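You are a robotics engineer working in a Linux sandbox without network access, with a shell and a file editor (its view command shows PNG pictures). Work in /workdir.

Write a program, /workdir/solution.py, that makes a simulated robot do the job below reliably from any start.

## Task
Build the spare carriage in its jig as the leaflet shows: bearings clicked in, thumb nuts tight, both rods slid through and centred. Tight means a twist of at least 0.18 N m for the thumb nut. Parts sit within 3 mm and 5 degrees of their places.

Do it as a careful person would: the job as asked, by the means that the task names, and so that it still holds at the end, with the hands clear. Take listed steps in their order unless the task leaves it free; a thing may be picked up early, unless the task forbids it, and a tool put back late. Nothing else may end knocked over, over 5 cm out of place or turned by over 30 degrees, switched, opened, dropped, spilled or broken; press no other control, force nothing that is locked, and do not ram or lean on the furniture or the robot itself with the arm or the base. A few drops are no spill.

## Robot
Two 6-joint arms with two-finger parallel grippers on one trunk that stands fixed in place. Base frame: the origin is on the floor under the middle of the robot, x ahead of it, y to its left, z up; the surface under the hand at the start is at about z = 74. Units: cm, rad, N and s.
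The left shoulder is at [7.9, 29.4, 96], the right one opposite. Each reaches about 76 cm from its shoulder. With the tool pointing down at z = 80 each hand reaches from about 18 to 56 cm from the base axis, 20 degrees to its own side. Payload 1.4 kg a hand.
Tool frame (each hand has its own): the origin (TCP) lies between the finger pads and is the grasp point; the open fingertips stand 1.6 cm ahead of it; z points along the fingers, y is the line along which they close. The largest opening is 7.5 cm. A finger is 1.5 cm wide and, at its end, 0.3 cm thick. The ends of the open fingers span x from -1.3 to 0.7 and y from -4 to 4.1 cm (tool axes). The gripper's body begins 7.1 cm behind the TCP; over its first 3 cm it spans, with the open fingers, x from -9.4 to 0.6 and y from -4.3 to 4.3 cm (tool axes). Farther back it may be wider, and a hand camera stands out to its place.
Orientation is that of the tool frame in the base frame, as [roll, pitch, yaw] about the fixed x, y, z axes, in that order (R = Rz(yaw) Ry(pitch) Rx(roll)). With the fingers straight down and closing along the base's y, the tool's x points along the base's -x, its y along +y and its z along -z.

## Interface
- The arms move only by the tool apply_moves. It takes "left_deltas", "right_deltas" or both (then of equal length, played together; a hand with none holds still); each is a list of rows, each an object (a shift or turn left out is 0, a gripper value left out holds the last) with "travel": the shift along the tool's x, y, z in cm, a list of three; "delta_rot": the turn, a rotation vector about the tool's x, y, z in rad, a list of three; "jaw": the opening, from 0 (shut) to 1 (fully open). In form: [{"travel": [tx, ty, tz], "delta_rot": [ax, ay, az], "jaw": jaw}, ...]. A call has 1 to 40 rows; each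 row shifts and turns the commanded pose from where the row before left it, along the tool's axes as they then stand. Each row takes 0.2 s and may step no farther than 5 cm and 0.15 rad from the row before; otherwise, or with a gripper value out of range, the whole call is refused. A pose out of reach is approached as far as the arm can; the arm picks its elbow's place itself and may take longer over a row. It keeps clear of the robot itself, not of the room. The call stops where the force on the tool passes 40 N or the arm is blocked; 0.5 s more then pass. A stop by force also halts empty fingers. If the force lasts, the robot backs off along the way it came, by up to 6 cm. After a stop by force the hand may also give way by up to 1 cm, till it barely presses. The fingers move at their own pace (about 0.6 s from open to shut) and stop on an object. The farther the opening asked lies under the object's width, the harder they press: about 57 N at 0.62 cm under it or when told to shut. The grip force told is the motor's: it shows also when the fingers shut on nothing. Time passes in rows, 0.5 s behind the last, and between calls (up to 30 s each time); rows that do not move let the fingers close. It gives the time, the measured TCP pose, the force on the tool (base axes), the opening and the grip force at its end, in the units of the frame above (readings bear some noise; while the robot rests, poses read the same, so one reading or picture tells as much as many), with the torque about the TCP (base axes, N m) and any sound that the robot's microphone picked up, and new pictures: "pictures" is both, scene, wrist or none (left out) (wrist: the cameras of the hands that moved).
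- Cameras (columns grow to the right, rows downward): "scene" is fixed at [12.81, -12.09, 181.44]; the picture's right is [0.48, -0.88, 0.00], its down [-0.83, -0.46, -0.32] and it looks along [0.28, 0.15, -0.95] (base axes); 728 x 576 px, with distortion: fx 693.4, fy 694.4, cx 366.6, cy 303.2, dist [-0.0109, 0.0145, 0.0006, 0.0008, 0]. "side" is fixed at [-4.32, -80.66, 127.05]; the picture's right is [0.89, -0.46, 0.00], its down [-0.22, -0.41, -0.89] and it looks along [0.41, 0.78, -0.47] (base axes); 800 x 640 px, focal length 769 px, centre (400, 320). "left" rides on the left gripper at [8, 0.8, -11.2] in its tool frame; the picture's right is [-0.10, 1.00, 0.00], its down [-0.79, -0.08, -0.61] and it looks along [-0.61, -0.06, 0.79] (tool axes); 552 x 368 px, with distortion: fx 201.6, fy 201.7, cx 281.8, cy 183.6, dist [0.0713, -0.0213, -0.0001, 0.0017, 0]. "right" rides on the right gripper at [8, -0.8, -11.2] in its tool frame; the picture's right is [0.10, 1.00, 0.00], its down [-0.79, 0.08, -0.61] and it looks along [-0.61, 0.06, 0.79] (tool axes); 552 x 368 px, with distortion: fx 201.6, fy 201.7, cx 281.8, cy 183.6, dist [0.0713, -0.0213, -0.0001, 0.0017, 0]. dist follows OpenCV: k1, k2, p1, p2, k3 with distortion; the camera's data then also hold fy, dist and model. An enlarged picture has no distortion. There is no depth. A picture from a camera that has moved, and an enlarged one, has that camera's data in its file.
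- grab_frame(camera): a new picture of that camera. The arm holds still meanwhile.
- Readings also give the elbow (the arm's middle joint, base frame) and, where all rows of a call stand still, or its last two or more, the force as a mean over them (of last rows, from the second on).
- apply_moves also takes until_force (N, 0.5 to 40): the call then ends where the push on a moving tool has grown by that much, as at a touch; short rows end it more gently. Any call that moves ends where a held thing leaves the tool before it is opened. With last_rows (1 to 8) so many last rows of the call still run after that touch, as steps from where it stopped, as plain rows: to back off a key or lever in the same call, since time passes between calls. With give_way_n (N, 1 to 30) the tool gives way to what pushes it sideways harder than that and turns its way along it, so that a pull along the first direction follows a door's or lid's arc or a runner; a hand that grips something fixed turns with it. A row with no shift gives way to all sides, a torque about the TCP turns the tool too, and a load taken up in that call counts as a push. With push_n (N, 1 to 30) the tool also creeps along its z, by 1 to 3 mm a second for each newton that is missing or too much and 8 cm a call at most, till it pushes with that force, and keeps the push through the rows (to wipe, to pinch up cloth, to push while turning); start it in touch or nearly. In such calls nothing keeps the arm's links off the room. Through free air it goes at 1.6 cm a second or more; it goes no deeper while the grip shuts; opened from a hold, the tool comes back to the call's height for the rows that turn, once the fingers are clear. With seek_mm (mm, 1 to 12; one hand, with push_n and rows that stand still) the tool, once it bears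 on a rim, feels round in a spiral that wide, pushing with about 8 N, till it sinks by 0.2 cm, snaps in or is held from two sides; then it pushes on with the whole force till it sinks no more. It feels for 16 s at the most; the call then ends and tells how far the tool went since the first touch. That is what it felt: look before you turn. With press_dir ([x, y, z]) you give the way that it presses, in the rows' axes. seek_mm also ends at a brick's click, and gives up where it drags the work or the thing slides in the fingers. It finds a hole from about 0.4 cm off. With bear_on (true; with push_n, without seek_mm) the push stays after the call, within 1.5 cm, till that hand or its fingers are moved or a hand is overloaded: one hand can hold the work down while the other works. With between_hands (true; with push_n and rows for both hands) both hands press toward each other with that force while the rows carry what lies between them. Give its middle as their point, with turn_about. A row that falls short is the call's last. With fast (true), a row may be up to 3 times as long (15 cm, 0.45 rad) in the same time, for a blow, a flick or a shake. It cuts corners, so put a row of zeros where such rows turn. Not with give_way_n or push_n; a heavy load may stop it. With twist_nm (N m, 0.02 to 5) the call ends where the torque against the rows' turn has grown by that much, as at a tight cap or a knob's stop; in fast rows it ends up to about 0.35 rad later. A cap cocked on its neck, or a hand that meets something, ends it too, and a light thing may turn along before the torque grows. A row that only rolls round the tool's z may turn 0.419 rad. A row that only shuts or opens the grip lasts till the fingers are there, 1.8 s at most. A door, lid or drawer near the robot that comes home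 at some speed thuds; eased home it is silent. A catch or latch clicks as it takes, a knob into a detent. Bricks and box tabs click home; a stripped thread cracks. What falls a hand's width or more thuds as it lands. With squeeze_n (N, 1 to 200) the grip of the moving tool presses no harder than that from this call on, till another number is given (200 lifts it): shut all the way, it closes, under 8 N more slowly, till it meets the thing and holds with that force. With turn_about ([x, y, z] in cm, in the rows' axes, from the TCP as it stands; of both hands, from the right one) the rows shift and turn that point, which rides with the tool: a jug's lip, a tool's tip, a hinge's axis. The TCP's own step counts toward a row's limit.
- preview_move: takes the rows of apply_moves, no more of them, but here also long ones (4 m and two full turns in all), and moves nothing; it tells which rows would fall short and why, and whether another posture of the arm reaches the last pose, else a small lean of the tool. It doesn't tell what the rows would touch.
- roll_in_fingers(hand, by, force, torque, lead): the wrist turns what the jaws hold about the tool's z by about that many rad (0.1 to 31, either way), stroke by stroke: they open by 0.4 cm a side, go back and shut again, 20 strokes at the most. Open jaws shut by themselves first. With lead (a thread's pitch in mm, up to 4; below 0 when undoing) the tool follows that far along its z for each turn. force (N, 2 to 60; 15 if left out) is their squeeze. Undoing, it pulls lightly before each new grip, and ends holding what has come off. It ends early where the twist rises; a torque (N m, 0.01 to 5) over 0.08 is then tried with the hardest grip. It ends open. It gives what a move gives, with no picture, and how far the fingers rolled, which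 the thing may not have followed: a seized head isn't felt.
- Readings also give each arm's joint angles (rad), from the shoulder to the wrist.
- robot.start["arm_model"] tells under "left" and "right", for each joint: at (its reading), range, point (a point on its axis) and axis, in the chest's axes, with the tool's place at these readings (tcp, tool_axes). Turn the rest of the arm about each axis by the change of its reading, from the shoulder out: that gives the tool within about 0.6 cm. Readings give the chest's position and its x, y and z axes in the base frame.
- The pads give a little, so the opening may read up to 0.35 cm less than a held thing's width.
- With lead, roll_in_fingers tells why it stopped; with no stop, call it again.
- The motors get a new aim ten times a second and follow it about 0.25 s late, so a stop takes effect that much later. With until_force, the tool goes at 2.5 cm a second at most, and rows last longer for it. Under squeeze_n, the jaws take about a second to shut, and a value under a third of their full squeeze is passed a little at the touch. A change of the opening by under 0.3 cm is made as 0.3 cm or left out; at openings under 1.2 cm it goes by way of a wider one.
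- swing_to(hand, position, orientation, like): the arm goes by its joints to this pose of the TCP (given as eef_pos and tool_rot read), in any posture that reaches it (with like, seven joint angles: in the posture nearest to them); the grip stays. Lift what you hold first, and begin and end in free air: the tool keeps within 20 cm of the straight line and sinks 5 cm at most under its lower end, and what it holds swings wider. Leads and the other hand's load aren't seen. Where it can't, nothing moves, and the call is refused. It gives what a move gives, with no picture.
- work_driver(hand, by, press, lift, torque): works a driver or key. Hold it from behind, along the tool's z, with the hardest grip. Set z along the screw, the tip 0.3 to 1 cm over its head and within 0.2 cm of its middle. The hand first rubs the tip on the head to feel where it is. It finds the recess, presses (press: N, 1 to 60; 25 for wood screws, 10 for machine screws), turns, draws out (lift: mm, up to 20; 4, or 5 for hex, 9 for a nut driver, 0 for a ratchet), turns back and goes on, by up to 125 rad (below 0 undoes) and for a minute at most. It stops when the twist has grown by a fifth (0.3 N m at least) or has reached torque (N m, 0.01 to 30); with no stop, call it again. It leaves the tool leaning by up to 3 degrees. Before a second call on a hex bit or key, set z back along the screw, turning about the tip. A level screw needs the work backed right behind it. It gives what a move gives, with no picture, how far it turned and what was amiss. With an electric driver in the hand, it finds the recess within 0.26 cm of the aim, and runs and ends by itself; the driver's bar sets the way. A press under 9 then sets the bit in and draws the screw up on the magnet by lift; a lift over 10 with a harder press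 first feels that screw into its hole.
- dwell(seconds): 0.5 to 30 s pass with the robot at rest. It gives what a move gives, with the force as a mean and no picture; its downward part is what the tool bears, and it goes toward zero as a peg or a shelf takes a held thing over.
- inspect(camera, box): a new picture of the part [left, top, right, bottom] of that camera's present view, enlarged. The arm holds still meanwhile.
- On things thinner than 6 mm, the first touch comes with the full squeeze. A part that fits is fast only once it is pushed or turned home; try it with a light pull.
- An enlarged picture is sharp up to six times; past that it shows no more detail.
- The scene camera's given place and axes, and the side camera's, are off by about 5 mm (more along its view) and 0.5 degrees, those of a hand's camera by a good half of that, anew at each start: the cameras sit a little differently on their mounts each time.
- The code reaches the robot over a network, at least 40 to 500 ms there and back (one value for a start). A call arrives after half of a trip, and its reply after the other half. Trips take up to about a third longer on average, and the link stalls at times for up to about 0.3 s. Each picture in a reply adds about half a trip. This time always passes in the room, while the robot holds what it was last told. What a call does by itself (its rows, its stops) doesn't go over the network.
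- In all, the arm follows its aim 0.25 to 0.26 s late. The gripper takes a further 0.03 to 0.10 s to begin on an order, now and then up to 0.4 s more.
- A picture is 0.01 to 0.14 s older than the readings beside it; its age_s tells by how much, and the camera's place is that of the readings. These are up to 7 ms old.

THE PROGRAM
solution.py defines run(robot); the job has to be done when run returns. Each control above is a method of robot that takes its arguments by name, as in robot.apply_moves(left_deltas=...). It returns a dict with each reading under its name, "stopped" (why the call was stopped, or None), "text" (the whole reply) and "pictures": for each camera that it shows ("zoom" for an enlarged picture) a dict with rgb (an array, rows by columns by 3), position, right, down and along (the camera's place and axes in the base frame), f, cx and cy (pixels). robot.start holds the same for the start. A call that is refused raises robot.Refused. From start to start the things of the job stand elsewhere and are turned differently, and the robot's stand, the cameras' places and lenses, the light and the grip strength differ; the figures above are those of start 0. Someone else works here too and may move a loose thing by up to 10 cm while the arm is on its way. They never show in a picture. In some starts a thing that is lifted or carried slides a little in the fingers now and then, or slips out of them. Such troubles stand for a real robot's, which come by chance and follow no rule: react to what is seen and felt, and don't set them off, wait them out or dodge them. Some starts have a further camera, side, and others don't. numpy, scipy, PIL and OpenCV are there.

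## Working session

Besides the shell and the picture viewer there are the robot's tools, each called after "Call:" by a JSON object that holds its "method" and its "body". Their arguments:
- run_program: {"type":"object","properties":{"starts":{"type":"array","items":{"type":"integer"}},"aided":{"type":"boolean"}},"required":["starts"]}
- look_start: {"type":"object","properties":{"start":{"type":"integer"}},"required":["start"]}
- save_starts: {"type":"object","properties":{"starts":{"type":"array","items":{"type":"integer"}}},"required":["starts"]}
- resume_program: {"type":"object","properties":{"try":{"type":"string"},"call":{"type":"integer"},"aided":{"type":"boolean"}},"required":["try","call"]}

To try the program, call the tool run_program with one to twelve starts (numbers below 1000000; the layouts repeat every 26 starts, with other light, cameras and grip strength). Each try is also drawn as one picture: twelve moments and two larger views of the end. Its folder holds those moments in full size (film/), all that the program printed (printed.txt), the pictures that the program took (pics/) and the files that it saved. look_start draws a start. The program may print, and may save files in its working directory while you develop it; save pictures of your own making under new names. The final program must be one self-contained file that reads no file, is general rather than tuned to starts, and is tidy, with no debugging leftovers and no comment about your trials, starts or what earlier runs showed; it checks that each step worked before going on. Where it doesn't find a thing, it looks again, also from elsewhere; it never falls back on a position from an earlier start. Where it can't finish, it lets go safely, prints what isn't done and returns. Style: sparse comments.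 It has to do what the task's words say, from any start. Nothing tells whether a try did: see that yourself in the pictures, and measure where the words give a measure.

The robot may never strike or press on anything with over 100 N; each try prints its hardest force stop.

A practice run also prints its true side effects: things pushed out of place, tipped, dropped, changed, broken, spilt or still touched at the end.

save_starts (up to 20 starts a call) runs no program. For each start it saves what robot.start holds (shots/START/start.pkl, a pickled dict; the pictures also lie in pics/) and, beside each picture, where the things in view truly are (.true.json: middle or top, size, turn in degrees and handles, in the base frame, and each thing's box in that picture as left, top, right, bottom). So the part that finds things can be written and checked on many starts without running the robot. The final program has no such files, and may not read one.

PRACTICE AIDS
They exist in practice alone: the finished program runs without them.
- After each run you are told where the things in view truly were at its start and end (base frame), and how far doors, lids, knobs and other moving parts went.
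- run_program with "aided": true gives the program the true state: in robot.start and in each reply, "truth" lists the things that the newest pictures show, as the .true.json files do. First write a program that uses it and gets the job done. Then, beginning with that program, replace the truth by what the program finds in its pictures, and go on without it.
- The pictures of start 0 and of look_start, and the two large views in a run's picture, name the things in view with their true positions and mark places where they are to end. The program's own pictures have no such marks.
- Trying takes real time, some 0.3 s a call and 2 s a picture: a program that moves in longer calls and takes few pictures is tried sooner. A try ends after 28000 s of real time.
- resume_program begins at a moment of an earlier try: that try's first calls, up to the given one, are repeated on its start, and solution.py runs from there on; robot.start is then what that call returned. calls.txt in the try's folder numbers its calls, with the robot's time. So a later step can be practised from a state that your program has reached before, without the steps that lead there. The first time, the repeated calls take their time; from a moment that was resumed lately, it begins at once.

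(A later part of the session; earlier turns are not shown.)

```bash
cd /workdir && cat src/g_bench.py
```

```text
# ---------------------------------------------------------------- moving about and looking

TILES = ([20, 0, 296, 184], [256, 0, 532, 184])
# Poses to look from, for the left arm and mirrored for the right: x, y, z, heading, tilt.
VIEWS = [(30, 35, 100, 0, 0), (30, 12, 100, -15, 0), (52, 22, 102, -5, 20)]
MORE_VIEWS = [(40, 42, 100, 15, 10), (42, 4, 98, -30, 15), (24, 24, 97, -10, -5), (55, 36, 102, 8, 25)]
JIG_VIEWS = [(44, 10, 98, 0, 10), (44, -4, 98, -15, 20), (36, 18, 99, 0, 0), (52, 16, 100, 0, 20)]
PARKED = (26, 48, 98, 35, 5)


def footprint(centre, radius, height=1.0):
    return np.vstack([ring(radius, z, 12) for z in (-height, height)]) + centre


class Bench:
    """The two arms, and what is known of the things on the table."""

    def __init__(self, robot):
        self.arms = self.right, self.left = Arm(robot, "right"), Arm(robot, "left")
        self.things = [Thing(PLATFORM, Pose(p=TABLE * UP))]
        self.jig = self.table = self.busy = None
        self.failures, self.bad_grips = [], []

    def listen(self):
        for arm in self.arms:
            arm.heard = ""

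    def heard(self, sound):
        return any(sound in arm.heard for arm in self.arms)

    def room(self, *without):
        return Room([t for t in self.things if t not in without])

    def loose(self, *kinds):
        return [t for t in self.things if t.kind in kinds and not t.mounted]

    def lacking(self, kind):
        return COUNTS[kind] - sum(t.kind is kind and t.mounted for t in self.things)

    def failed(self, thing):
        return sum(norm((p - thing.pose.p)[:2]) < 1.5 for p in self.failures)

    def likeliest(self, kind):
        """The loose things of a kind that are most to be believed in."""
        return sorted(self.loose(kind), key=lambda t: 0.25 * self.failed(t) - t.merit)[:self.lacking(kind)]

    def prune(self, keep=None):
        """Forgets doubtful parts beyond the number that there must be."""
        for kind in SMALL:
            sure = self.likeliest(kind) + [keep]
            self.things = [t for t in self.things if t not in self.loose(kind) or t in sure or t.merit > 1.45]

    def raised(self, arm, q, height):
        J = arm.kin.jacobian(q)
        out = unit((arm.pose(q).p - arm.kin.base) * (1, 1, 0))
        step = np.linalg.solve(np.array([out @ J[:3, 1:3], J[2, 1:3]]) + [[0, -6], [0, 0]], [-0.3 * height, height])
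        return np.clip(q + np.r_[0, step, 0, 0, 0], LIMITS[:, 0] + 0.04, LIMITS[:, 1] - 0.04)

    def travel(self, arm, pose, jaw=None):
        """Goes to a pose in free air, rising on the way as far as is needed to clear things."""
        if self.busy is not arm:
            if self.busy:
                self.park(self.busy)
            arm.resume()
        self.busy = arm
        if norm(pose.p - arm.pose().p) > 12:
            arm.trim = Pose()
        room, start, goal = self.room(arm.held), arm.links(), arm.solve(arm.reachable(pose, 0.7))[0]
        width = max(arm.width, jaw or 0)

        def clearance(q):
            tool = arm.pose(q)
            load = room.distance((tool @ arm.hold)(arm.held.kind.points)) if arm.held else 9
            return min(room.clearance(arm, tool, width), load)

        enough, routes = min(2.0, 0.8 * clearance(start), 0.8 * clearance(goal)), []
        for height in (0, 3, 6, 10, 15):
            stops = [start, self.raised(arm, start, height), self.raised(arm, goal, height), goal] if height else [start, goal]
            least = min(clearance(q) for a, b in zip(stops, stops[1:]) for q in arm.sweep(a, b, 1.5))
            routes.append((least, [q for a, b in zip(stops, stops[1:]) for q in arm.sweep(a, b)]))
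            if least >= enough:
                break
        if jaw is not None:
            arm.jaw = min(jaw, OPENING)
        note('travel', arm.side, pose.p, 'rise', height, 'least', float(best(routes)[0]))  #DBG
        arm.glide(best(routes)[1], rest=2)

    def visit(self, arm, view, jaw=None):
        x, y, z, heading, tilt = view
        pose = Pose(tool_axes(arm.sign * heading * RAD, tilt * RAD), [x, arm.sign * y, z])
        while arm.solve(pose)[1] < 0.2 and pose.p[2] > 92:
            pose = pose.moved(-UP)
        self.travel(arm, pose, jaw)

    def park(self, arm):
        self.visit(arm, PARKED)
        self.busy = None

    def rise(self, arm, height, step=1.5):
        above = lambda: arm.reachable(arm.pose().moved(height * UP))
        while height > 1 and arm.solve(above())[1] < 0.03:
            height -= 0.5
        arm.move(above(), step, free=False)

    def assembly(self):
        """The carriage as far as it is built."""
        return PLATE + [s.placed(self.jig.inv() @ t.pose) for t in self.things if t.mounted for s in t.kind.solids]

    def occluders(self, arm, pic):
        """What hides parts of the jig: the hand, what it holds, and what lies loose on the carriage."""
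        lying = [t for t in self.loose(*COUNTS) if t is not arm.held and covered(t.pose.p, self.loose(CARRIAGE), 0)]
        return [pic.hand] + scene(pic, lying) + ([(arm.held.kind.solids, arm.eye.inv() @ arm.hold)] if arm.held else [])

    def sight(self, arm, pics=None):
        """Fits the jig in a picture, and corrects the arm's model by it."""
        pics = pics or [arm.look_at(self.jig(footprint(-UP, 11)))]
        pose, _, spread = arm.expect(self.jig)
        doubt, solids, others = math.sqrt(max(np.linalg.eigvalsh(spread[:2, :2]))), STAND + self.assembly(), self.occluders(arm, pics[0])
        span = int(np.clip(pics[0].f / max(pose.p[2], 5) * (2.5 * doubt + 0.6), 12, 120))
        start = slide(pics[0], solids, pose, others, span, turns=np.arange(-2, 3) * 0.035 if doubt > 1 else (0.0,))
        firm = np.linalg.inv(4 * spread + np.linalg.inv(stiffness(0.5, 0.015)))
        fit = Fit(pics, solids, start, firm, others, prior=pose, reaches=(10, 7, 4, 2.5))
        note('sight', arm.side, 'doubt', doubt, 'sup', fit.support, fit.count, twist(pose, fit.pose) * [1, 1, 1, 57, 57, 57]); snap('sight', fit, pics)  #DBG
        if fit.support < 0.6 or fit.count < 100:
            return False
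        arm.learn(self.jig, fit)
        arm.anchor(self.jig, fit.pose)
        return True

    def glimpse(self, arm, pic):
        """Corrects the hand's place by a part of the jig that a picture happens to show."""
        pose, scale = pic.pose.inv() @ self.jig, pic.f / norm(self.jig.p - pic.pose.p)
        fit = Fit([pic], STAND + self.assembly(), pose, stiffness(vec(0.4, 0.4, 0.15), 0.002, pic.pose.R.T),
                  self.occluders(arm, pic), reaches=(0.6 * scale, 0.25 * scale, 5, 2.5))
        note('glimpse', fit.support, fit.count, twist(self.jig, pic.pose @ fit.pose)[:3]); snap('glimpse', fit, [pic])  #DBG
        if fit.support > 0.6 and fit.count > 80:
            arm.anchor(self.jig, fit.pose)
            pic.pose = arm.camera()

    def anchor(self, arm, *close):
        """Corrects the hand's place by a view of the carriage, and by any closer ones."""
        wide = arm.look_at(self.jig(footprint(0 * UP, 7.5)))
        pose, solids = wide.pose.inv() @ self.jig, self.assembly()
        others = self.occluders(arm, wide) + [(STAND, pose)]
        fits = [Fit([wide, *close], solids, pose, stiffness(0.25, 0.006), others, (9, 5, 2.5))]
        if fits[0].support < 0.7:
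            start = slide(wide, solids, pose, others, 36)
            fits.append(Fit([wide, *close], solids, start, stiffness(0.5, 0.01), others, (7, 4, 2.5), pose))
        fit = max(fits, key=lambda f: f.support + 0.03 * (f is fits[0]))
        note('register', np.array([f.support for f in fits]), fit.count, twist(self.jig, arm.camera() @ fit.pose) * [1, 1, 1, 57, 57, 57]); snap('reg', fit, [wide, *close])  #DBG
        if fit.support > 0.55:
            arm.anchor(self.jig, fit.pose)

    def locate_jig(self):
        arm = self.right
        for view in JIG_VIEWS:
            self.visit(arm, view, 0.0)
            pic = arm.look([115, 0, 437, 215])
            fit = find_jig(pic)
            note('jig', fit.support, fit.count); snap('jig', fit, [pic])  #DBG
            if fit.support > 0.62 and fit.count > 150:
                seen = pic.pose @ fit.pose
                self.jig = Pose(rot(wrap(math.atan2(seen.R[1, 0], seen.R[0, 0]), math.pi) * UP), vec(*seen.p[:2], DECK))
                if seen.R[:, 0] @ self.jig.R[:, 0] < 0:
                    fit.pose = fit.pose @ Pose(rot(math.pi * UP))
                arm.learn(self.jig, fit)
                self.things += [Thing(HOLDER, self.jig), Thing(CARRIAGE, self.jig)]
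                return
        raise Stuck("the jig was not found")

    def calibrate(self, arm):
        """Looks at the jig from several sides, to learn how the arm's readings err."""
        out = unit((self.jig.p - arm.kin.base) * (1, 1, 0))
        seen = 0
        for turn, tilt, height, aside in ((0, 15, 18, 0), (35, 20, 13, 0), (-35, 30, 9, 0), (0, 45, 8, 0),
                                          (-20, 10, 12, 14), (20, 25, 16, 6), (0, 30, 14, -4), (-15, 20, 18, 4)):
            pose = Pose(tool_axes(math.atan2(out[1], out[0]) + arm.sign * turn * RAD, tilt * RAD),
                        self.jig.p + height * UP - 0.6 * height * math.tan(tilt * RAD) * out + vec(-1, arm.sign * aside, 0))
            for _ in range(10):
                if arm.solve(pose)[1] > 0.5:
                    self.travel(arm, pose)
                    seen += self.sight(arm)
                    break
                pose = pose.moved(-2 * out)
            if seen == 5:
                return
        if seen < 3:
            raise Stuck("the " + arm.side + " hand's camera did not find the jig")

    def scan(self, arm, views):
        pics = []
        for view in views:
            self.visit(arm, view, 0.0)
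            pics += [arm.look(tile) for tile in TILES]
        return pics

    def survey(self):
        for arm in self.arms:
            if not arm.find_fingers():
                self.visit(arm, VIEWS[0])
                arm.find_fingers()
        self.park(self.left)
        self.locate_jig()
        pics = []
        for arm in self.arms:
            self.calibrate(arm)
            pics += self.scan(arm, VIEWS[::-1])
        if not self.find_fixtures(pics):
            pics += self.scan(self.left, MORE_VIEWS) + self.scan(self.right, MORE_VIEWS)
            if not self.find_fixtures(pics):
                raise Stuck("the cover or the rods were not found")
        self.list_parts(pics)

    def find_fixtures(self, pics):
        self.table = find_table(pics)
        found = [Thing(HOLDER, self.jig)]
        for kind, z, hx, hy in ((BOARD, 0.8, 7, 10), (COVER_REST, 1.9, 2.5, 6.2), (ROD_REST, 0.8, 4, 6)):
            merit, pose = find_slab(pics, TABLE + z, hx, hy, found)
            found.append(Thing(kind, pose.moved(-z * UP), merit))
        merit, pose = find_leaflet(pics)
        found.append(Thing(LEAFLET, pose, merit))
        _, board, cover_rest, rod_rest, leaflet = found
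        note('fixtures', [(t.kind.name, round(float(t.merit), 2), t.pose.p[:2]) for t in found])  #DBG
        if min(cover_rest.merit, rod_rest.merit) < 0.65:
            return False
        self.things += [t for t in found[1:] if t.merit > 0.5] + [Thing(COVER, cover_rest.pose.moved(RESTS[COVER] * UP), 2)]
        self.things += [Thing(ROD, rod_rest.pose @ Pose(ALONG, [x, 0, RESTS[ROD]]), 2) for x in (2.2, -2.2)]
        return True

    def list_parts(self, pics):
        sightings = [(t, pic, norm(t.pose.p - pic.pose.p)) for pic in pics for t in PartFinder(pic, self.things, self.table, 0.8).parts()]
        kept = []
        for thing, pic, distance in sorted(sightings, key=lambda s: 0.012 * s[2] - s[0].merit):
            if all(other is pic or norm(thing.pose.p - t.pose.p) > 0.5 + 0.06 * distance for t, other in kept):
                kept.append((thing, pic))
        found = [self.at_rest(t) for t, _ in kept]
        self.things = [t for t in self.things if t not in self.loose(*SMALL)] + found
        self.prune()
        for t in found: note('part', t.kind.name, t.pose.p, t.pose.R[:, 2], float(t.merit))  #DBG

    def list_large(self, pics, kind):
        """Puts down where the cover or the rods may be now: on their rest or on the table."""
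        self.things = [t for t in self.things if t not in self.loose(kind)]
        rest = self.loose(COVER_REST if kind is COVER else ROD_REST)[0]
        taken = [t for t in self.things if t.kind not in SMALL and t.kind is not PLATFORM]
        if kind is ROD:
            merit, pose = find_slab(pics, TABLE + 0.8, 4, 6, [t for t in taken if t is not rest])
            rest.pose = pose.moved(-0.8 * UP) if merit > 0.65 else rest.pose
            self.things += [Thing(ROD, rest.pose @ Pose(ALONG, [x, 0, RESTS[ROD]]), 0.5) for x in (2.2, -2.2)]
            merit, pose = find_rod(pics, self.table, taken)
            self.things += [Thing(ROD, pose, 1 + merit)] * bool(merit > 0.35)
        else:
            merit, pose = find_slab(pics, TABLE + 0.5, 2.5, 6.2, taken)
            self.things.append(Thing(COVER, pose.moved(-0.25 * UP) if merit > 0.65 else rest.pose.moved(RESTS[COVER] * UP), 2))
        note('large', kind.name, float(merit), pose.p, pose.R[:, 1])  #DBG

    def at_rest(self, part):
        """Sets a fitted part upright or level, and on what is under it, where it is nearly so."""
        axis = part.pose.R[:, 2]
        if abs(axis[2]) > 0.997 or abs(axis[2]) < 0.07:
            resting = unit(axis * ((0, 0, 1) if abs(axis[2]) > 0.5 else (1, 1, 0)))
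            part.pose, axis = part.pose.turned(swing(axis, resting)), resting
        lift = floor_at(self.things, part.pose.p) + part.kind.extent(axis) - part.pose.p[2]
        part.pose = part.pose.moved(lift * (lift > -0.55) * UP)
        return part

    def group(self, thing):
        """The thing, with the rest that it lies on and whatever else lies there."""
        for rest in self.loose(COVER_REST, ROD_REST):
            load = [t for t in self.loose(COVER, ROD) if t.pose.p[2] > TABLE + 1.5 and covered(t.pose.p, [rest], 0)]
            if thing in load:
                return [rest] + load
        return [thing]

    def refit(self, pic, thing, reach):
        """Corrects the place of a flat or long thing; gives by how much it is seen too high, or None."""
        group, centre = self.group(thing), thing.pose.p
        placed = lambda things: [s.placed(thing.pose.inv() @ t.pose) for t in things for s in t.kind.solids]
        solids, rest = placed(group), placed(t for t in group if t is not thing)
        firm = stiffness(vec(reach, reach, 0.25), vec(0.008, 0.008, 0.08), pic.pose.R.T)
        pose, scale, fits = pic.pose.inv() @ thing.pose, pic.f / norm(centre - pic.pose.p), []
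        for yaw in (None, 0, 0.035, -0.035, 0.07, -0.07):
            start = pose if yaw is None else slide(pic, solids, pic.pose.inv() @ thing.pose.turned(yaw * UP), [pic.hand], int(reach * scale))
            fits.append(Fit([pic], solids, start, firm, [pic.hand], (max(0.3 * scale, 6), max(0.12 * scale, 4), 3, 2.5), pose))
            if fits[-1].support > 0.8:
                break
        fit = max(fits, key=lambda f: f.support)
        own = Fit([pic], thing.kind.solids, fit.pose, stiffness(0.05, 0.005), [pic.hand, (rest, fit.pose)], (4, 2.5))
        seen = pic.pose @ fit.pose
        note('refit', thing.kind.name, np.array([f.support for f in fits]), fit.count, 'own', own.support, own.count, twist(thing.pose, seen) * [1, 1, 1, 57, 57, 57]); snap('refit', fit, [pic])  #DBG
        if fit.support < 0.4 or own.support < 0.5 or own.count < 30:
            return None
        yaw = twist(thing.pose, seen)[5]
        for t in group:
            t.pose = t.pose.turned(yaw * UP, centre).moved((seen.p - centre) * (1, 1, 0))
        return seen.p[2] - centre[2]

    def look_around(self, arm, centre, radius):
        """Brings the parts near a place up to date; gives those that were seen."""
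        pic = arm.look_at(footprint(centre, radius))
        if norm(centre - self.jig.p) < 14:
            self.glimpse(arm, pic)
        for thing in self.loose(BOARD, COVER):
            if np.linalg.norm(thing.pose(thing.kind.points) - centre, axis=1).min() < 5:
                self.refit(pic, thing, 1.2)
        finder = PartFinder(pic, self.things, self.table)
        found = [self.at_rest(t) for t in finder.parts() if norm(t.pose.p - centre) < 2 * radius]
        for thing in self.loose(*SMALL):
            if finder.shows(thing.pose.p) and norm(thing.pose.p - centre) < radius or any(
                    norm(thing.pose.p - t.pose.p) < 1.6 for t in found):
                self.things.remove(thing)
        self.things += found
        for t in found: note('  seen', t.kind.name, t.pose.p, t.pose.R[:, 2], np.round(t.info, 2)); snap('seen', t.fit, [pic])  #DBG
        return found

    def measure(self, arm, thing, enough=0.5):
        """Fits a loose thing in a close picture; its size tells how high the hand is."""
        kind = thing.kind
        if kind not in SMALL:
            high = self.refit(arm.look_at(thing.pose(1.2 * kind.points)), thing, 1.5)
            arm.trim = arm.trim.moved(-(high or 0) * UP)
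            return high is not None
        pic = arm.look_at(footprint(thing.pose.p, 2.0), kind.zoom)
        taller = [t for t in self.things if (t.mounted or t.kind not in (*SMALL, PLATFORM, LEAFLET))
                  and t.pose(t.kind.points)[:, 2].max() > thing.pose.p[2] + 0.3]
        fit = hunt(pic, kind.solids, pic.pose.inv() @ thing.pose, stiffness(0.4, 0.12), [pic.hand] + scene(pic, taller), 0.8)
        seen = pic.pose @ fit.pose
        note('measure', kind.name, fit.support, fit.count, seen.p - thing.pose.p, seen.R[:, 2]); snap('measure', fit, [pic])  #DBG
        if fit.support < enough or fit.count < 30:
            return False
        thing.pose = seen
        arm.trim = arm.trim.moved(self.at_rest(thing).pose.p - seen.p)
        return True

    def measure_held(self, arm, close=None):
        """Fits the held thing between the fingers."""
        kind, tool = arm.held.kind, arm.eye.inv()
        if kind is ROD:
            return self.measure_rod(arm, close)
        pic = close or arm.look_at((arm.pose() @ arm.hold)(kind.points * 1.15), kind.zoom)
        pitch = 0.15 if kind in SMALL else 0.04
        firm, scale = stiffness(vec(0.2, 0.05, 0.2), vec(0.03, pitch, 0.03), tool.R), pic.f / 14
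        reaches, fits = (max(0.15 * scale, 6), max(0.06 * scale, 4), 3, 2.5), []
        turns = (0,) if kind is BEARING and abs(arm.hold.R[1, 2]) > 0.9 else (0, 2 * pitch, -2 * pitch)
        for turn, x, z in itertools.product(turns, (0, -0.35, 0.35, -0.7, 0.7), (0, 0.35, -0.3, -0.65)):
            start = tool @ arm.hold.moved([x, 0, z]).turned([0, turn, 0])
            fits.append(Fit([pic], kind.solids, start, firm, [pic.hand], reaches))
            if fits[0].support > 0.72 or fits[-1].support > 0.85:
                break
        fit = max(fits, key=lambda f: f.support * min(1, f.count / 60) - 0.2 * norm(f.pose.p - tool(arm.hold.p)))
        note('held', kind.name, fit.support, fit.count, len(fits), twist(arm.hold, arm.eye @ fit.pose) * [1, 1, 1, 57, 57, 57], 'w', float(arm.width)); snap('held', fit, [pic])  #DBG
        if fit.support > 0.45 and fit.count > 25:
            arm.rehold(arm.eye @ fit.pose)

    def measure_rod(self, arm, close):
        """A held rod's sides tell how it lies across the fingers, its ends how far it has slid and dipped."""
        whole, pose = arm.look_at((arm.pose() @ arm.hold)(ROD.points * 1.15)), arm.eye.inv() @ arm.hold
        pics = [whole] + [close] * bool(close)
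        firm = stiffness(vec(0.01, 0.05, 0.01), vec(0.03, 0.001, 0.03), arm.eye.R.T)
        fit = Fit(pics, ROD.solids, pose, firm, [whole.hand], (8, 5, 3, 2.5))
        if fit.support > 0.45 and fit.count > 25:
            pose = fit.pose
        shift, clearness = rod_end([whole], pose, [whole.hand], -1, 1.6)
        if clearness > 10:
            pose = pose @ Pose(p=shift * UP)
        dip = close and rod_tip(close, pose)
        if dip is not None:
            pose = pose.turned(cross(pose.R[:, 2], dip) / 19, pose(-10 * UP))
        note('held rod', fit.support, fit.count, 'rear', float(shift), float(clearness), 'tip moved', (arm.eye @ pose)(10 * UP) - arm.hold(10 * UP), 'w', float(arm.width)); snap('held', fit, pics)  #DBG
        arm.rehold(arm.eye @ pose)

    def seen_at(self, arm, kind, seat, heights, enough=0.6):
        """The pose in which a thing that was let go is seen at or over its seat, or None."""
        pic = arm.look_at(seat(kind.points * 1.3) + np.mean(heights) * UP, kind.zoom)
        others, scale = [pic.hand, (self.assembly(), pic.pose.inv() @ self.jig)], pic.f / norm(seat.p - pic.pose.p)
        firm = stiffness(vec(0.1, 0.1, 0.3), 0.05, pic.pose.R.T)
        fits = [Fit([pic], kind.solids, pic.pose.inv() @ seat.moved(h * UP), firm, others, (0.2 * scale, 0.1 * scale, 3, 2.5))
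                for h in heights]
        fit = max(fits, key=lambda f: f.support * min(f.count, 60) + 4 * (f is fits[0]))
        note('seen at', kind.name, np.array([f.support for f in fits]), fit.count, twist(seat, pic.pose @ fit.pose) * [1, 1, 1, 57, 57, 57]); snap('seated', fit, [pic])  #DBG
        return pic.pose @ fit.pose if fit.support > enough and fit.count > 30 else None
```

```bash
cd /workdir && grep "part \|fixtures" runs/026_start6261/log.txt | awk '$1<=100' | cut -c1-150; grep -n "CHECKPOINT idler" runs/026_start6261/log.txt; grep -v "travel\|text [a-z]* stops so far: [0-9]*$" runs/026_start6261/log.txt | awk '$1>=440 && $1<=810' | cut -c1-150 | grep -v "held\|register\|line up\|lined\|sight\|feel" | head -120
```

```text
    78 c49 fixtures [('jig', 0.0, array([48.29, -4.91])), ('parts board', 0.86, array([50.25, 20.25])), ('cover rest', 0.9, array([35.75,  9.75])), ('
    78 c49 part idler [27.04 -3.2  74.7 ] [-0.  0.  1.] 1.98
    78 c49 part idler [67.22 27.72 74.7 ] [-0.  0.  1.] 2.00
    78 c49 part idler [57.69 29.73 74.7 ] [-0. -0.  1.] 1.92
    78 c49 part nut [53.33  7.03 74.65] [-0.  0.  1.] 1.93
    78 c49 part idler [32.13 20.09 74.7 ] [-0.  0.  1.] 1.91
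    78 c49 part spacer [60.97  5.75 75.05] [-0.07  0.05  1.  ] 1.93
    78 c49 part bearing [29.98 27.9  74.75] [-0.6  0.8  0. ] 1.84
    78 c49 part spacer [36.1 21.  75. ] [0. 0. 1.] 1.80
    78 c49 part bearing [33.76 -0.18 74.75] [ 0.87  0.49 -0.  ] 1.79
    78 c49 part nut [61.83 24.03 75.44] [-0.81 -0.06  0.58] 1.70
    78 c49 part bearing [62.11 36.27 74.75] [ 0.97  0.24 -0.  ] 1.61
    78 c49 part bearing [52.27 27.08 75.55] [-0.38  0.92  0.  ] 1.64
181:   369 c229 CHECKPOINT idler call 229
203:   409 c256 CHECKPOINT idler call 256
227:   455 c286 CHECKPOINT idler call 286
255:   494 c313 CHECKPOINT idler call 313
   451 c282 down [ 0.05 -0.01 -0.02]
   455 c284 CHECKPOINT let go call 284
   455 c286 seen at idler [0.89 0.09 0.43] 245 [-0.01  0.02  0.06 -0.15 -0.26  0.4 ]
   455 c286 CHECKPOINT idler call 286
   455 c286 plan idler [57.74 29.59 74.7 ] [0. 0. 1.] left margin 1.00 merit 2.30 z [ 0.24  0.09 -0.97] y [-0.34  0.94  0.  ]
   460 c288 refit parts board [0.79 0.79 0.79 0.79 0.78 0.79] 225 own 0.79 225 [-0.14  0.08 -0.08  0.27 -0.09 -0.28]
   460 c288   seen nut [62.29 23.9  74.65] [-0. -0.  1.] [  0.99   0.99 120.     2.17]
   460 c288   seen idler [57.54 29.47 74.7 ] [-0.  0.  1.] [  0.92   0.96 100.     1.98]
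   460 c288 plan idler [67.3  27.58 74.7 ] [-0.  0.  1.] left margin 1.00 merit 2.41 z [ 0.64  0.   -0.77] y [0. 1. 0.]
   465 c291   seen idler [67.39 27.46 74.7 ] [0. 0. 1.] [  0.97   0.89 151.     1.96]
   465 c291   seen nut [62.49 23.79 74.65] [0. 0. 1.] [ 0.69  0.92 86.    1.79]
   465 c291 plan idler [67.39 27.46 74.7 ] [0. 0. 1.] left margin 1.00 merit 2.41 z [ 0.64  0.   -0.77] y [0. 1. 0.]
   468 c294 measure idler 0.89 261 [-0.03  0.01 -0.33] [ 0.   -0.01  1.  ]
   472 c296 at grip [-0.04 -0.04 -0.1 ]
   474 c297 shut 1.63 of 1.80
   491 c309 down [-0.04  0.05 -0.15]
   494 c311 CHECKPOINT let go call 311
   494 c313 seen at idler [0.82 0.14 0.18] 242 [ 0.01 -0.    0.02 -0.1  -0.1   0.29]
   494 c313 CHECKPOINT idler call 313
   500 c315 refit parts board [0.69 0.68 0.66 0.67 0.69 0.69] 94 own 0.69 93 [-0.04  0.01 -0.02  0.01 -0.01 -0.19]
   500 c315   seen idler [57.58 29.43 74.7 ] [-0. -0.  1.] [  0.93   0.97 100.     2.  ]
   500 c315   seen nut [62.28 23.97 74.65] [0. 0. 1.] [ 0.61  1.   61.    1.67]
   502 c317 refit parts board [0.69 0.32 0.68 0.71 0.67 0.7 ] 93 own 0.67 93 [-0.02 -0.05 -0.03  0.01 -0.   -0.06]
   502 c317   seen idler [57.57 29.38 74.7 ] [0. 0. 1.] [  0.93   0.96 101.     1.99]
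   502 c317   seen nut [61.8  24.11 74.91] [ 0.19 -0.09  0.98] [ 0.67  0.81 63.    1.65]
   532 c338 part nut [53.34  6.99 74.65] [-0.  0.  1.] 2.01
   532 c338 part spacer [35.79 20.87 75.09] [0.11 0.1  0.99] 1.93
   532 c338 part idler [57.73 29.66 74.7 ] [-0.  0.  1.] 1.90
   532 c338 part spacer [60.85  5.68 75.06] [0.05 0.07 1.  ] 1.88
   532 c338 part nut [61.88 23.96 75.44] [-0.82 -0.02  0.58] 1.83
   579 c366 part nut [62.22 24.15 74.65] [ 0. -0.  1.] 2.04
   579 c366 part idler [56.77 29.87 75.5 ] [-0.  0.  1.] 2.09
   579 c366 part nut [53.34  6.99 74.65] [-0.  0.  1.] 2.01
   579 c366 part spacer [61.42  5.27 75.13] [0.17 0.15 0.97] 2.01
   579 c366 part spacer [35.79 20.87 75.09] [0.11 0.1  0.99] 1.93
   579 c366 plan idler [56.77 29.87 75.5 ] [-0.  0.  1.] left margin 1.00 merit 2.54 z [ 0.34  0.   -0.94] y [0. 1. 0.]
   597 c370 refit parts board [0.85] 190 own 0.84 198 [-0.07 -0.    0.04  0.6  -0.01  0.55]
   597 c370   seen nut [62.17 23.92 74.65] [-0.  0.  1.] [ 0.85  0.98 87.    2.02]
   597 c370   seen idler [57.59 29.35 74.7 ] [-0.  0.  1.] [ 0.89  0.92 97.    1.91]
   600 c372 refit parts board [0.77 0.78 0.77 0.65 0.78 0.66] 188 own 0.65 100 [ 0.19  0.03 -0.12  0.48  0.05 -0.1 ]
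   600 c372   seen idler [57.56 29.38 74.7 ] [ 0. -0.  1.] [ 0.93  0.98 95.    2.01]
   600 c372   seen nut [62.34 23.88 74.65] [-0. -0.  1.] [ 0.61  1.   54.    1.62]
   603 c374 refit parts board [0.79 0.78 0.78 0.64 0.77 0.68] 183 own 0.68 95 [-0.21  0.04  0.15  0.56 -0.08  0.06]
   603 c374   seen idler [57.57 29.43 74.7 ] [ 0. -0.  1.] [  0.94   0.97 100.     2.01]
   603 c374   seen nut [62.32 23.96 74.65] [ 0. -0.  1.] [ 0.6  1.  60.   1.6]
   631 c394 part nut [53.34  6.96 74.65] [-0.  0.  1.] 2.04
   631 c394 part spacer [61.04  5.63 75.1 ] [-0.13  0.12  0.99] 2.02
   631 c394 part spacer [35.73 20.87 75.09] [0.11 0.1  0.99] 1.97
   631 c394 part idler [57.72 29.67 74.7 ] [0. 0. 1.] 1.90
   631 c394 part nut [61.83 23.99 75.44] [-0.82 -0.04  0.58] 1.80
   678 c422 part nut [53.34  6.96 74.65] [-0.  0.  1.] 2.04
   678 c422 part idler [56.83 29.67 75.5 ] [0. 0. 1.] 2.07
   678 c422 part spacer [61.04  5.63 75.1 ] [-0.13  0.12  0.99] 2.02
   678 c422 part spacer [35.73 20.87 75.09] [0.11 0.1  0.99] 1.97
   678 c422 part nut [61.21 24.51 75.22] [-0.49  0.16  0.86] 1.93
   678 c422 plan idler [56.83 29.67 75.5 ] [0. 0. 1.] left margin 1.00 merit 2.54 z [ 0.34 -0.06 -0.94] y [0.17 0.98 0.  ]
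   696 c426 refit parts board [0.8  0.81] 213 own 0.80 213 [ 0.17 -0.05 -0.08  0.52  0.12 -0.  ]
   696 c426   seen idler [57.62 29.33 74.7 ] [ 0. -0.  1.] [ 0.88  0.9  98.    1.88]
   696 c426   seen nut [62.25 23.96 74.65] [-0. -0.  1.] [ 0.62  1.   57.    1.6 ]
   699 c428 refit parts board [0.76 0.77 0.78 0.68 0.76 0.66] 189 own 0.65 98 [ 0.02  0.02 -0.17  0.44  0.06 -0.13]
   699 c428   seen idler [57.58 29.38 74.7 ] [-0. -0.  1.] [ 0.93  0.96 96.    1.99]
   699 c428   seen nut [62.28 23.9  74.65] [ 0. -0.  1.] [ 0.63  0.96 57.    1.64]
   702 c430 refit parts board [0.76 0.77 0.77 0.77 0.78 0.78] 182 own 0.69 94 [-0.16  0.06  0.1   0.55 -0.05 -0.02]
   702 c430   seen idler [57.59 29.43 74.7 ] [-0.  0.  1.] [ 0.95  0.97 98.    2.02]
   702 c430   seen nut [62.32 23.94 74.65] [0. 0. 1.] [ 0.6   0.98 52.    1.62]
   731 c450 part spacer [61.    5.72 75.07] [-0.09  0.05  0.99] 2.12
   731 c450 part nut [53.35  7.02 74.65] [ 0. -0.  1.] 2.03
   731 c450 part spacer [35.72 21.06 75.08] [0.1  0.07 0.99] 2.00
   731 c450 part idler [57.75 29.69 74.7 ] [-0.  0.  1.] 1.90
   731 c450 part nut [61.86 23.98 75.44] [-0.81 -0.04  0.58] 1.85
   777 c478 part spacer [61.    5.72 75.07] [-0.09  0.05  0.99] 2.12
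   777 c478 part nut [53.35  7.02 74.65] [ 0. -0.  1.] 2.03
   777 c478 part spacer [35.72 21.06 75.08] [0.1  0.07 0.99] 2.00
   777 c478 part idler [57.75 29.69 74.7 ] [-0.  0.  1.] 1.90
   777 c478 part nut [61.86 23.98 75.44] [-0.81 -0.04  0.58] 1.85
   777 c478 plan idler [57.75 29.69 74.7 ] [-0.  0.  1.] left margin 1.00 merit 2.38 z [ 0.34  0.06 -0.94] y [-0.17  0.98  0.  ]
   795 c482 refit parts board [0.8  0.81] 225 own 0.80 226 [ 0.02 -0.12 -0.03  0.36 -0.07 -0.02]
   795 c482   seen nut [62.25 23.86 74.65] [-0.  0.  1.] [  0.98   1.   117.     2.17]
   795 c482   seen idler [57.54 29.39 74.7 ] [ 0. -0.  1.] [  0.89   0.97 102.     1.96]
   798 c484 refit parts board [0.78 0.77 0.78 0.8  0.77 0.77] 182 own 0.65 95 [-0.05  0.11  0.11  0.46 -0.06  0.13]
   798 c484   seen idler [57.59 29.45 74.7 ] [-0. -0.  1.] [ 0.94  0.97 97.    2.01]
   798 c484   seen nut [62.32 23.97 74.65] [-0. -0.  1.] [ 0.64  0.97 64.    1.79]
   800 c486 refit parts board [0.66 0.68 0.66 0.66 0.33 0.7 ] 92 own 0.69 94 [ 0.09 -0.05  0.02  0.01 -0.03 -0.38]
   800 c486   seen idler [57.58 29.42 74.7 ] [-0. -0.  1.] [  0.94   0.96 100.     2.  ]
   800 c486   seen nut [62.33 23.95 74.65] [-0.  0.  1.] [ 0.63  1.   61.    1.73]
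   800 c486 STUCK no idler could be found
   810 c490 CHECKPOINT spacer call 490
   810 c490 plan spacer [61.    5.72 75.07] [-0.09  0.05  0.99] left margin 1.00 merit 2.35 z [ 0.5  -0.28 -0.82] y [0.49 0.87 0.  ]
```

```bash
cd /workdir && cat src/h_fetch.py
```

```text
# ---------------------------------------------------------------- fetching things

# How far from its seat a part first meets its guide, and how hard it is held (N).
ENTRY = {BEARING: 0.6, IDLER: 1.6, SPACER: 3.6, COVER: 1.6, NUT: 1.1, ROD: 14.8}
SQUEEZE = {BEARING: 200, IDLER: 25, SPACER: 25, COVER: 40, NUT: 40, ROD: 200}
ROD_SHORT = 6.2      # a rod is let go so far before its seat, and taken anew by its end


def stations(kind, seat):
    """The poses through which the hand has to take a part at its seat, each with the lift needed there."""
    if kind is ROD:
        return [(seat @ Pose(p=-back * UP), 2) for back in (ROD_SHORT, 11, ENTRY[ROD] + 1.5)]
    if kind is NUT:
        return [(seat.moved(0.6 * UP).turned(turn * UP), 2) for turn in (0, -0.9)]
    return [(seat.moved((0 if kind is BEARING else 0.3) * UP), ENTRY[kind] + 1.2)]


def leaning(kind, axis, rods):
    """For a thing set down with this axis: how far from rest it is, and how far from how it is needed."""
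    upright, flat = math.acos(min(1, abs(axis[2]))), math.asin(min(1, abs(axis[2])))
    if kind is BEARING:
        skew = math.acos(min(1, abs(unit(axis * (1, 1, 0)) @ rods)))
        return flat / 32, skew + 2 * (skew > 40 * RAD)
    if kind is NUT and (axis[2] < 0 or upright > 45 * RAD):
        return flat / 15, 4.0
    return {ROD: flat / 4, COVER: upright / 10, SPACER: upright / 22}.get(kind, upright / 32), 0.0


class Fetcher(Bench):
    def placing(self, arm, room, kind, hold, width, place, margin, short=0.0):
        """The best of the poses in which a thing held so can be brought to its place, or so far short of it."""
        choices, back, clear = [], hold.inv(), 0.04 if kind is BEARING else CLEAR
        for seat in seatings(kind, place):
            if (seat.R @ back.R)[2, 2] < -0.5:
                eases = []
                for station, lift in stations(kind, seat):
                    eases.append(room.ease(arm, (station @ back).moved(short * UP), (width + 0.65, width), clear, lift, margin))
                    if eases[-1] is None:
                        break
                else:
                    choices.append((min(eases), seat))
        return best(choices)

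    def free_spots(self, room, kind, place):
        """Bare places on the table, handy for the arm that is nearest to the place."""
        base = min((arm.kin.base for arm in self.arms), key=lambda b: norm(b - place.p))
        points = grid(TABLE + 0.8, 1.5, (24, -46, 62, 46)).reshape(-1, 3)
        flat = spatial.cKDTree(room.points[room.points[:, 2] < TABLE + 8, :2])
        free = np.minimum(flat.query(points[:, :2])[0], inset(self.table, points) - 2) * (room.slabs.distance(points - 0.5 * UP) > 0)
        free -= {COVER: 4.5, ROD: 5.5}.get(kind, 0)
        merit = 0.4 * np.minimum(free, 5) - 0.05 * np.abs(np.linalg.norm((points - base)[:, :2], axis=1) - 46)
        merit -= 0.02 * np.abs(points[:, 1] - 0.3 * base[1])
        spots = []
        for i in np.argsort(-merit):
            if free[i] > 2.6 and len(spots) < 12 and all(norm(points[i] - p) > 5 for _, p in spots):
                spots.append((merit[i], points[i]))
        return spots

    def staging(self, arm, room, kind, hold, width, spots, lenience=1.0):
        """The best way to set a thing down so that it comes to rest as it is needed."""
        attitudes = []
        for yaw, tilt in itertools.product(np.arange(24) * 15 * RAD, TILTS):
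            R = tool_axes(yaw, tilt)
            lean, amiss = leaning(kind, R @ hold.R[:, 2], self.jig.R[:, 1])
            depth = -np.min(hold(kind.points) @ R[2] - R[2] @ hold.p)
            fingers = min(R[2] @ (vec(x, 0, 1.49) - hold.p) for x in (FRONT, -0.65))
            drop = max(0.03, 0.15 - fingers - depth)
            if lean < lenience * RAD and drop < 0.6 * lenience:
                attitudes.append((1.7 * lean / RAD + amiss + 2 * drop, R, depth + drop))
        found = None
        for cost, R, height in sorted(attitudes, key=lambda a: a[0]):
            for merit, spot in spots:
                if found and 1.6 + merit - cost < found[0]:
                    break
                tool = Pose(R, vec(*spot[:2], TABLE + height) - R @ hold.p)
                ease = room.ease(arm, tool, (width + 1.0,))
                if ease is not None and (not found or ease + merit - cost > found[0]):
                    points = (tool @ hold)(kind.points)
                    if room.tree.query(points)[0].min() > 0.8 and inset(self.table, points).min() > 1:
                        found = ease + merit - cost, tool
        return found

    def choose(self, thing, place, arms, near=None):
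        """The best grip: one that serves for the place as well, else one to set the thing down with."""
        room, options = self.room(thing), {}
        for grip in grips(thing):
            for arm in arms:
                ease = room.ease(arm, grip.tool, (grip.span + 0.7, grip.width), lift=3)
                if ease is not None:
                    merit = ease - grip.cost - (0.8 * near.gap(grip.tool)[1] if near else 0)
                    merit -= sum(shift < 2 and turn < 0.45 for shift, turn in map(grip.tool.gap, self.bad_grips))
                    options[arm, grip.key] = best([(merit, arm, grip), options.get((arm, grip.key), (None,))])
        options = sorted(options.values(), key=lambda o: -o[0])
        spots = self.free_spots(room, thing.kind, place)
        for margin in (1.0, 0.6, None, 0.3) if thing.kind in SMALL else (1.0, 0.6, 0.3, None):
            found = None
            for merit, arm, grip in options:
                if found and merit + (1.3 if margin else 2.8) < found[0]:
                    break
                then = (self.placing(arm, room, thing.kind, grip.hold, grip.width, place, margin) if margin else
                        self.staging(arm, room, thing.kind, grip.hold, grip.width, spots))
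                if then and (not found or merit + then[0] > found[0]):
                    found = merit + then[0], arm, grip
            if found:
                note('plan', thing.kind.name, thing.pose.p, thing.pose.R[:, 2], found[1].side, 'margin', margin, 'merit', float(found[0]), 'z', found[2].tool.R[:, 2], 'y', found[2].tool.R[:, 1])  #DBG
                return found
        return None

    def opening(self, arm, thing, grip):
        room = self.room(thing)
        return next((grip.span + more for more in (1.8, 1.4, 1.0) if room.clearance(arm, grip.tool, grip.span + more) > 0.25),
                    grip.span + 0.7)

    def pick(self, thing, place):
        """Takes the thing up; gives the arm that holds it, or None."""
        plan = self.choose(thing, place, self.arms)
        if not plan:
            thing = self.find_again(self.approach(thing.pose.p), thing)
            plan = thing and self.choose(thing, place, self.arms)
        if not plan:
            if thing and thing.kind in SMALL:
                self.rake(thing)
            return None
        _, arm, grip = plan
        for _ in range(3):
            self.travel(arm, grip.tool.moved(5.5 * UP), grip.span + 1.8)
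            thing = self.find_again(arm, thing)
            plan = thing and not self.fast(thing, place) and self.choose(thing, place, [arm], grip.tool)
            if not plan:
                return None
            before, (_, arm, grip) = grip, plan
            shift, turn = before.tool.gap(grip.tool)
            if shift < 2.5 and turn < 0.4:
                break
        else:
            self.travel(arm, grip.tool.moved(4 * UP))
        if self.take(arm, thing, grip):
            return arm
        self.bad_grips.append(grip.tool)
        return None

    def approach(self, point):
        """Brings the nearer hand to where it sees a place closely; gives that arm."""
        arm = min(self.arms, key=lambda a: norm(a.kin.base - point))
        out = unit((point - arm.kin.base) * (1, 1, 0))
        tilt = 30 * RAD * ramp(norm(point - arm.kin.base), 45, 70)
        self.travel(arm, Pose(tool_axes(math.atan2(out[1], out[0]), tilt), point + 8 * UP - 2 * out), OPENING)
        return arm

    def take(self, arm, thing, grip):
        arm.jaw = self.opening(arm, thing, grip)
        arm.move(grip.tool.moved(3.0 * UP), 1.5)
        arm.move(grip.tool.moved(2.2 * UP))
        before = thing.pose
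        if not self.measure(arm, thing):
            self.rise(arm, 4)
            return False
        tool = grip.tool.moved(thing.pose.p - before.p)
        long = 1 if thing.kind is COVER else 2
        if abs(before.R[2, long]) < 0.9:
            tool = tool.turned(swing(before.R[:, long], thing.pose.R[:, long])[2] * UP, thing.pose.p)
        arm.move(tool.moved(1.6 * UP))
        arm.settle(tool.moved(1.5 * UP), TIP, 0.12, 3)
        arm.move(tool, 0.5, free=False)
        arm.settle(tool, TIP, 0.15, 2)
        note('at grip', arm.miss(tool, grip.hold.p))  #DBG
        if arm.miss(tool, TIP)[2] < -0.15:
            arm.press(0 * UP, 2)
        arm.shut(SQUEEZE[thing.kind])
        note('shut', float(arm.width), 'of', float(grip.width))  #DBG
        if not -min(0.6, grip.width / 2) < arm.width - grip.width < 0.15 or thing.kind is BEARING and self.heard("snap"):
            arm.open(grip.span + 1.0)
            self.rise(arm, 5)
            return False
        pitch = rotvec(arm.pose().R.T @ tool.R) * (0, 1, 0)
        arm.held, arm.gripped = thing, arm.width
        arm.hold = Pose(rot(pitch) @ grip.hold.R, arm.pose().inv()(thing.pose.p) * (1, 0, 1))
        self.rise(arm, 4.5, 1.0)
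        self.measure_held(arm)
        return True

    def find_again(self, arm, thing):
        """Looks for the thing at its place and then around it; it may have been moved."""
        kind, centre = thing.kind, thing.pose.p
        if kind not in SMALL:
            self.look_around(arm, centre, 7)
            found = thing if self.measure(arm, thing) else None
        else:
            nearest = lambda radius: min((t for t in self.look_around(arm, centre, radius) if t.kind is kind),
                                         key=lambda t: norm(t.pose.p - centre), default=None)
            found = nearest(5)
            if not found or norm(found.pose.p - centre) > 2.5:
                found = thing if self.measure(arm, thing, 0.45 if covered(centre, self.loose(CARRIAGE), 0) else 0.62) else nearest(13)
        self.things = [t for t in self.things if t not in (thing, found)] + [found] * bool(found)
        self.prune(found)
        return found

    def raking(self, thing):
        """The best stroke that draws a part to a handier place with the side of the shut fingers."""
        room, choices, centre = self.room(thing), [], thing.pose.p
        points = thing.pose(thing.kind.points)
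        top = points[:, 2].max()
        for arm, skew in itertools.product(self.arms, (0, 8, -8, 18, -18, 30, -30, 45, -45)):
            out = rot(skew * RAD * UP) @ unit((centre - arm.kin.base) * (1, 1, 0))
            heading, edge = math.atan2(out[1], out[0]), np.max((points - centre) @ out)
            for length in (3, 4.5, 6):
                track = centre - np.linspace(1, length, 8)[:, None] * out
                free = min(room.tree.query(track)[0].min(), room.slabs.distance(track * (1, 1, 0) + (TABLE + 0.4) * UP).min())
                if free < edge + 0.7:
                    break
                handy = min(free - edge, 2.5) / 2.5 - 0.25 * max(0, norm((track[-1] - arm.kin.base)[:2]) - 67.5)
                for roll, tilt, beyond in itertools.product((90, -90), range(45, 70, 4), (1.0, 0.6, 0.2, -0.3, -0.8, -1.2)):
                    R = tool_axes(heading, tilt * RAD, roll * RAD)
                    sunk = max(0, beyond) * math.tan((80 - tilt) * RAD)
                    tool = Pose(R, vec(*(centre + (edge + beyond) * out)[:2], top + 0.22 - sunk) - 1.49 * R[:, 2])
                    eases = [room.ease(arm, tool.moved(-back * out), (0.0,), 0.05, 2.5) for back in (0, length)]
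                    if None not in eases:
                        choices.append((min(eases) + handy + 1.5 * min(beyond, 0.7) + sunk, arm, tool, -length * out))
        return best(choices)

    def rake(self, thing):
        for _ in range(2):
            plan = self.raking(thing)
            if not plan:
                return
            _, arm, tool, stroke = plan
            self.travel(arm, tool.moved(5 * UP + 0.3 * stroke), 0.0)
            before, thing = thing.pose.p, self.find_again(arm, thing)
            if not thing or norm(thing.pose.p - before) > 3:
                return
        arm.move(arm.reachable(tool.moved(2 * UP)))
        plan = self.measure(arm, thing) and self.raking(thing)
        if plan and plan[1] is arm:
            _, arm, tool, stroke = plan
            note('rake', thing.kind.name, thing.pose.p, arm.side, tool.R[:, 2], tool.R[:, 0], tool.p + 1.49 * tool.R[:, 2] - thing.pose.p, stroke, 'spare', arm.solve(tool)[1])  #DBG
            if arm.pose().gap(tool)[1] > 0.3:
                self.rise(arm, 4)
                self.travel(arm, tool.moved(4 * UP))
            arm.move(tool.moved(1.5 * UP))
            arm.settle(tool.moved(1.2 * UP), TIP, 0.12, 3)
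            arm.move(tool, 0.4, free=False)
            note('  at', arm.miss(tool, TIP)); arm.look_at(footprint(thing.pose.p, 3))  #DBG
            arm.glide(arm.line(tool, tool.moved(stroke), 0.3), -2.0 * UP, push=True)
            note('  end', arm.miss(tool.moved(stroke), TIP)); arm.look_at(footprint(thing.pose.p + stroke, 5))  #DBG
            arm.press(0 * UP, 2)
            thing.pose = thing.pose.moved(stroke)
        self.rise(arm, 5)

    def let_go(self, arm, more=0.7):
        thing = arm.held
        thing.pose = arm.pose() @ arm.hold
        arm.open(arm.width + more + 0.2)
        return thing

    def lay_down(self, thing):
        """Takes it that a thing has come to rest below where it was."""
        axis, centre = thing.pose.R[:, 2], thing.pose.p
        if thing.kind is COVER:
            R, height = rot(swing(axis, UP)) @ thing.pose.R, 0.25
        else:
            axis = UP if abs(axis[2]) > 0.7 and thing.kind is not ROD else unit(axis * (1, 1, 0))
            R, height = about(axis), thing.kind.extent(axis)
        if any(covered(centre, [rest], 0) for rest in self.loose({ROD: ROD_REST, COVER: COVER_REST}.get(thing.kind))):
            thing.pose = Pose(R, vec(*centre[:2], TABLE + RESTS[thing.kind]))
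        else:
            thing.pose = Pose(R, vec(*centre[:2], floor_at([t for t in self.things if t is not thing], centre) + height))

    def set_down(self, arm, place):
        kind, room = arm.held.kind, self.room(arm.held)
        spots = self.free_spots(room, kind, place)
        found = self.staging(arm, room, kind, arm.hold, arm.width, spots) or self.staging(arm, room, kind, arm.hold, arm.width, spots, 6)
        if not found:
            raise Stuck("there is no place to set the " + kind.name + " down")
        tool = found[1]
        note('stage', tool.p, (tool @ arm.hold).R[:, 2])  #DBG
        self.travel(arm, tool.moved(4 * UP))
        arm.move(tool.moved(0.8 * UP))
        for depth in (0, 0.25, 0.5):
            arm.move(tool.moved(-depth * UP), 0.4, free=False)
            if arm.miss(tool.moved(-depth * UP), arm.hold.p)[2] < -0.15:
                break
        self.lay_down(self.let_go(arm, 1.0))
        self.rise(arm, 5)

    def search(self, kind):
        for views in (VIEWS, MORE_VIEWS):
            pics = self.scan(self.left, views) + self.scan(self.right, views)
            if views is VIEWS:
                first = pics
            if kind not in SMALL:
                self.failures = []
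                self.list_large(first + pics * (views is not VIEWS), kind)
            self.list_parts(first + pics * (views is not VIEWS))
            if any(self.failed(t) < 3 for t in self.likeliest(kind)):
                return
        self.failures = []

    def lodged(self, kind, place):
        """A thing that sits on this place's guide already, or None."""
        return next((t for t in self.loose(kind) if all(arm.held is not t for arm in self.arms)
                     and norm((t.pose.p - place.p)[:2]) < 0.7 and abs(t.pose.R[:, 2] @ place.R[:, 2]) > 0.95), None)

    def fast(self, thing, place):
        """Whether a thing must not be lifted, since the plate would come up with it."""
        return thing is self.lodged(thing.kind, place) and (thing.kind is NUT or thing.kind is BEARING and self.heard("snap"))

    def fetch(self, kind, place):
        """Ends with a part of this kind in a hand that can bring it to the place, or with one lodged there."""
        searches = 0
        for _ in range(16):
            arm, lodged = next((a for a in self.arms if a.held), None), self.lodged(kind, place)
            things = [lodged] if lodged else [t for t in self.likeliest(kind) if self.failed(t) < 3]
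            if arm:
                found = not lodged and self.placing(arm, self.room(arm.held), kind, arm.hold, arm.width + 0.1, place,
                                                    0.25, 0.2 * (kind is BEARING))
                if found:
                    return arm, found[1]
                self.set_down(arm, place)
            elif lodged and (self.failed(lodged) or self.fast(lodged, place)):
                self.failures = []
                return None, None
            elif things:
                thing = min(things, key=lambda t: norm(t.pose.p - place.p) + 20 * self.failed(t))
                self.failures.append(thing.pose.p)
                if self.pick(thing, place):
                    self.failures.pop()
            elif searches < 3:
                searches += 1
                self.search(kind)
        raise Stuck("no " + kind.name + " could be " + ("fetched" if things else "found"))

    def recover(self):
        """After a move was stopped: sees what the hand still holds, and gets clear."""
        arm = self.busy
        arm.read(arm.robot.dwell(seconds=1.0))
        arm.resume()
        thing, arm.held = arm.held, arm.held if arm.holds() else None
        if thing and not arm.held and arm.width > 0.4:
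            arm.held, arm.gripped = thing, arm.width
            self.rise(arm, 3, 1.0)
            self.set_down(arm, self.jig)
        elif thing and not arm.held:
            thing.pose = arm.pose() @ arm.hold
            self.lay_down(thing)
        elif not thing and arm.jaw == 0 and arm.width > 0.4:
            arm.open(arm.width + 1.2)
        elif thing and thing.kind is ROD:
            arm.move(arm.reachable(arm.pose().moved(-2.5 * (arm.pose() @ arm.hold).R[:, 2])), 0.5, free=False)
        self.rise(arm, 4, 1.0)
        if arm.held:
            self.measure_held(arm)
```

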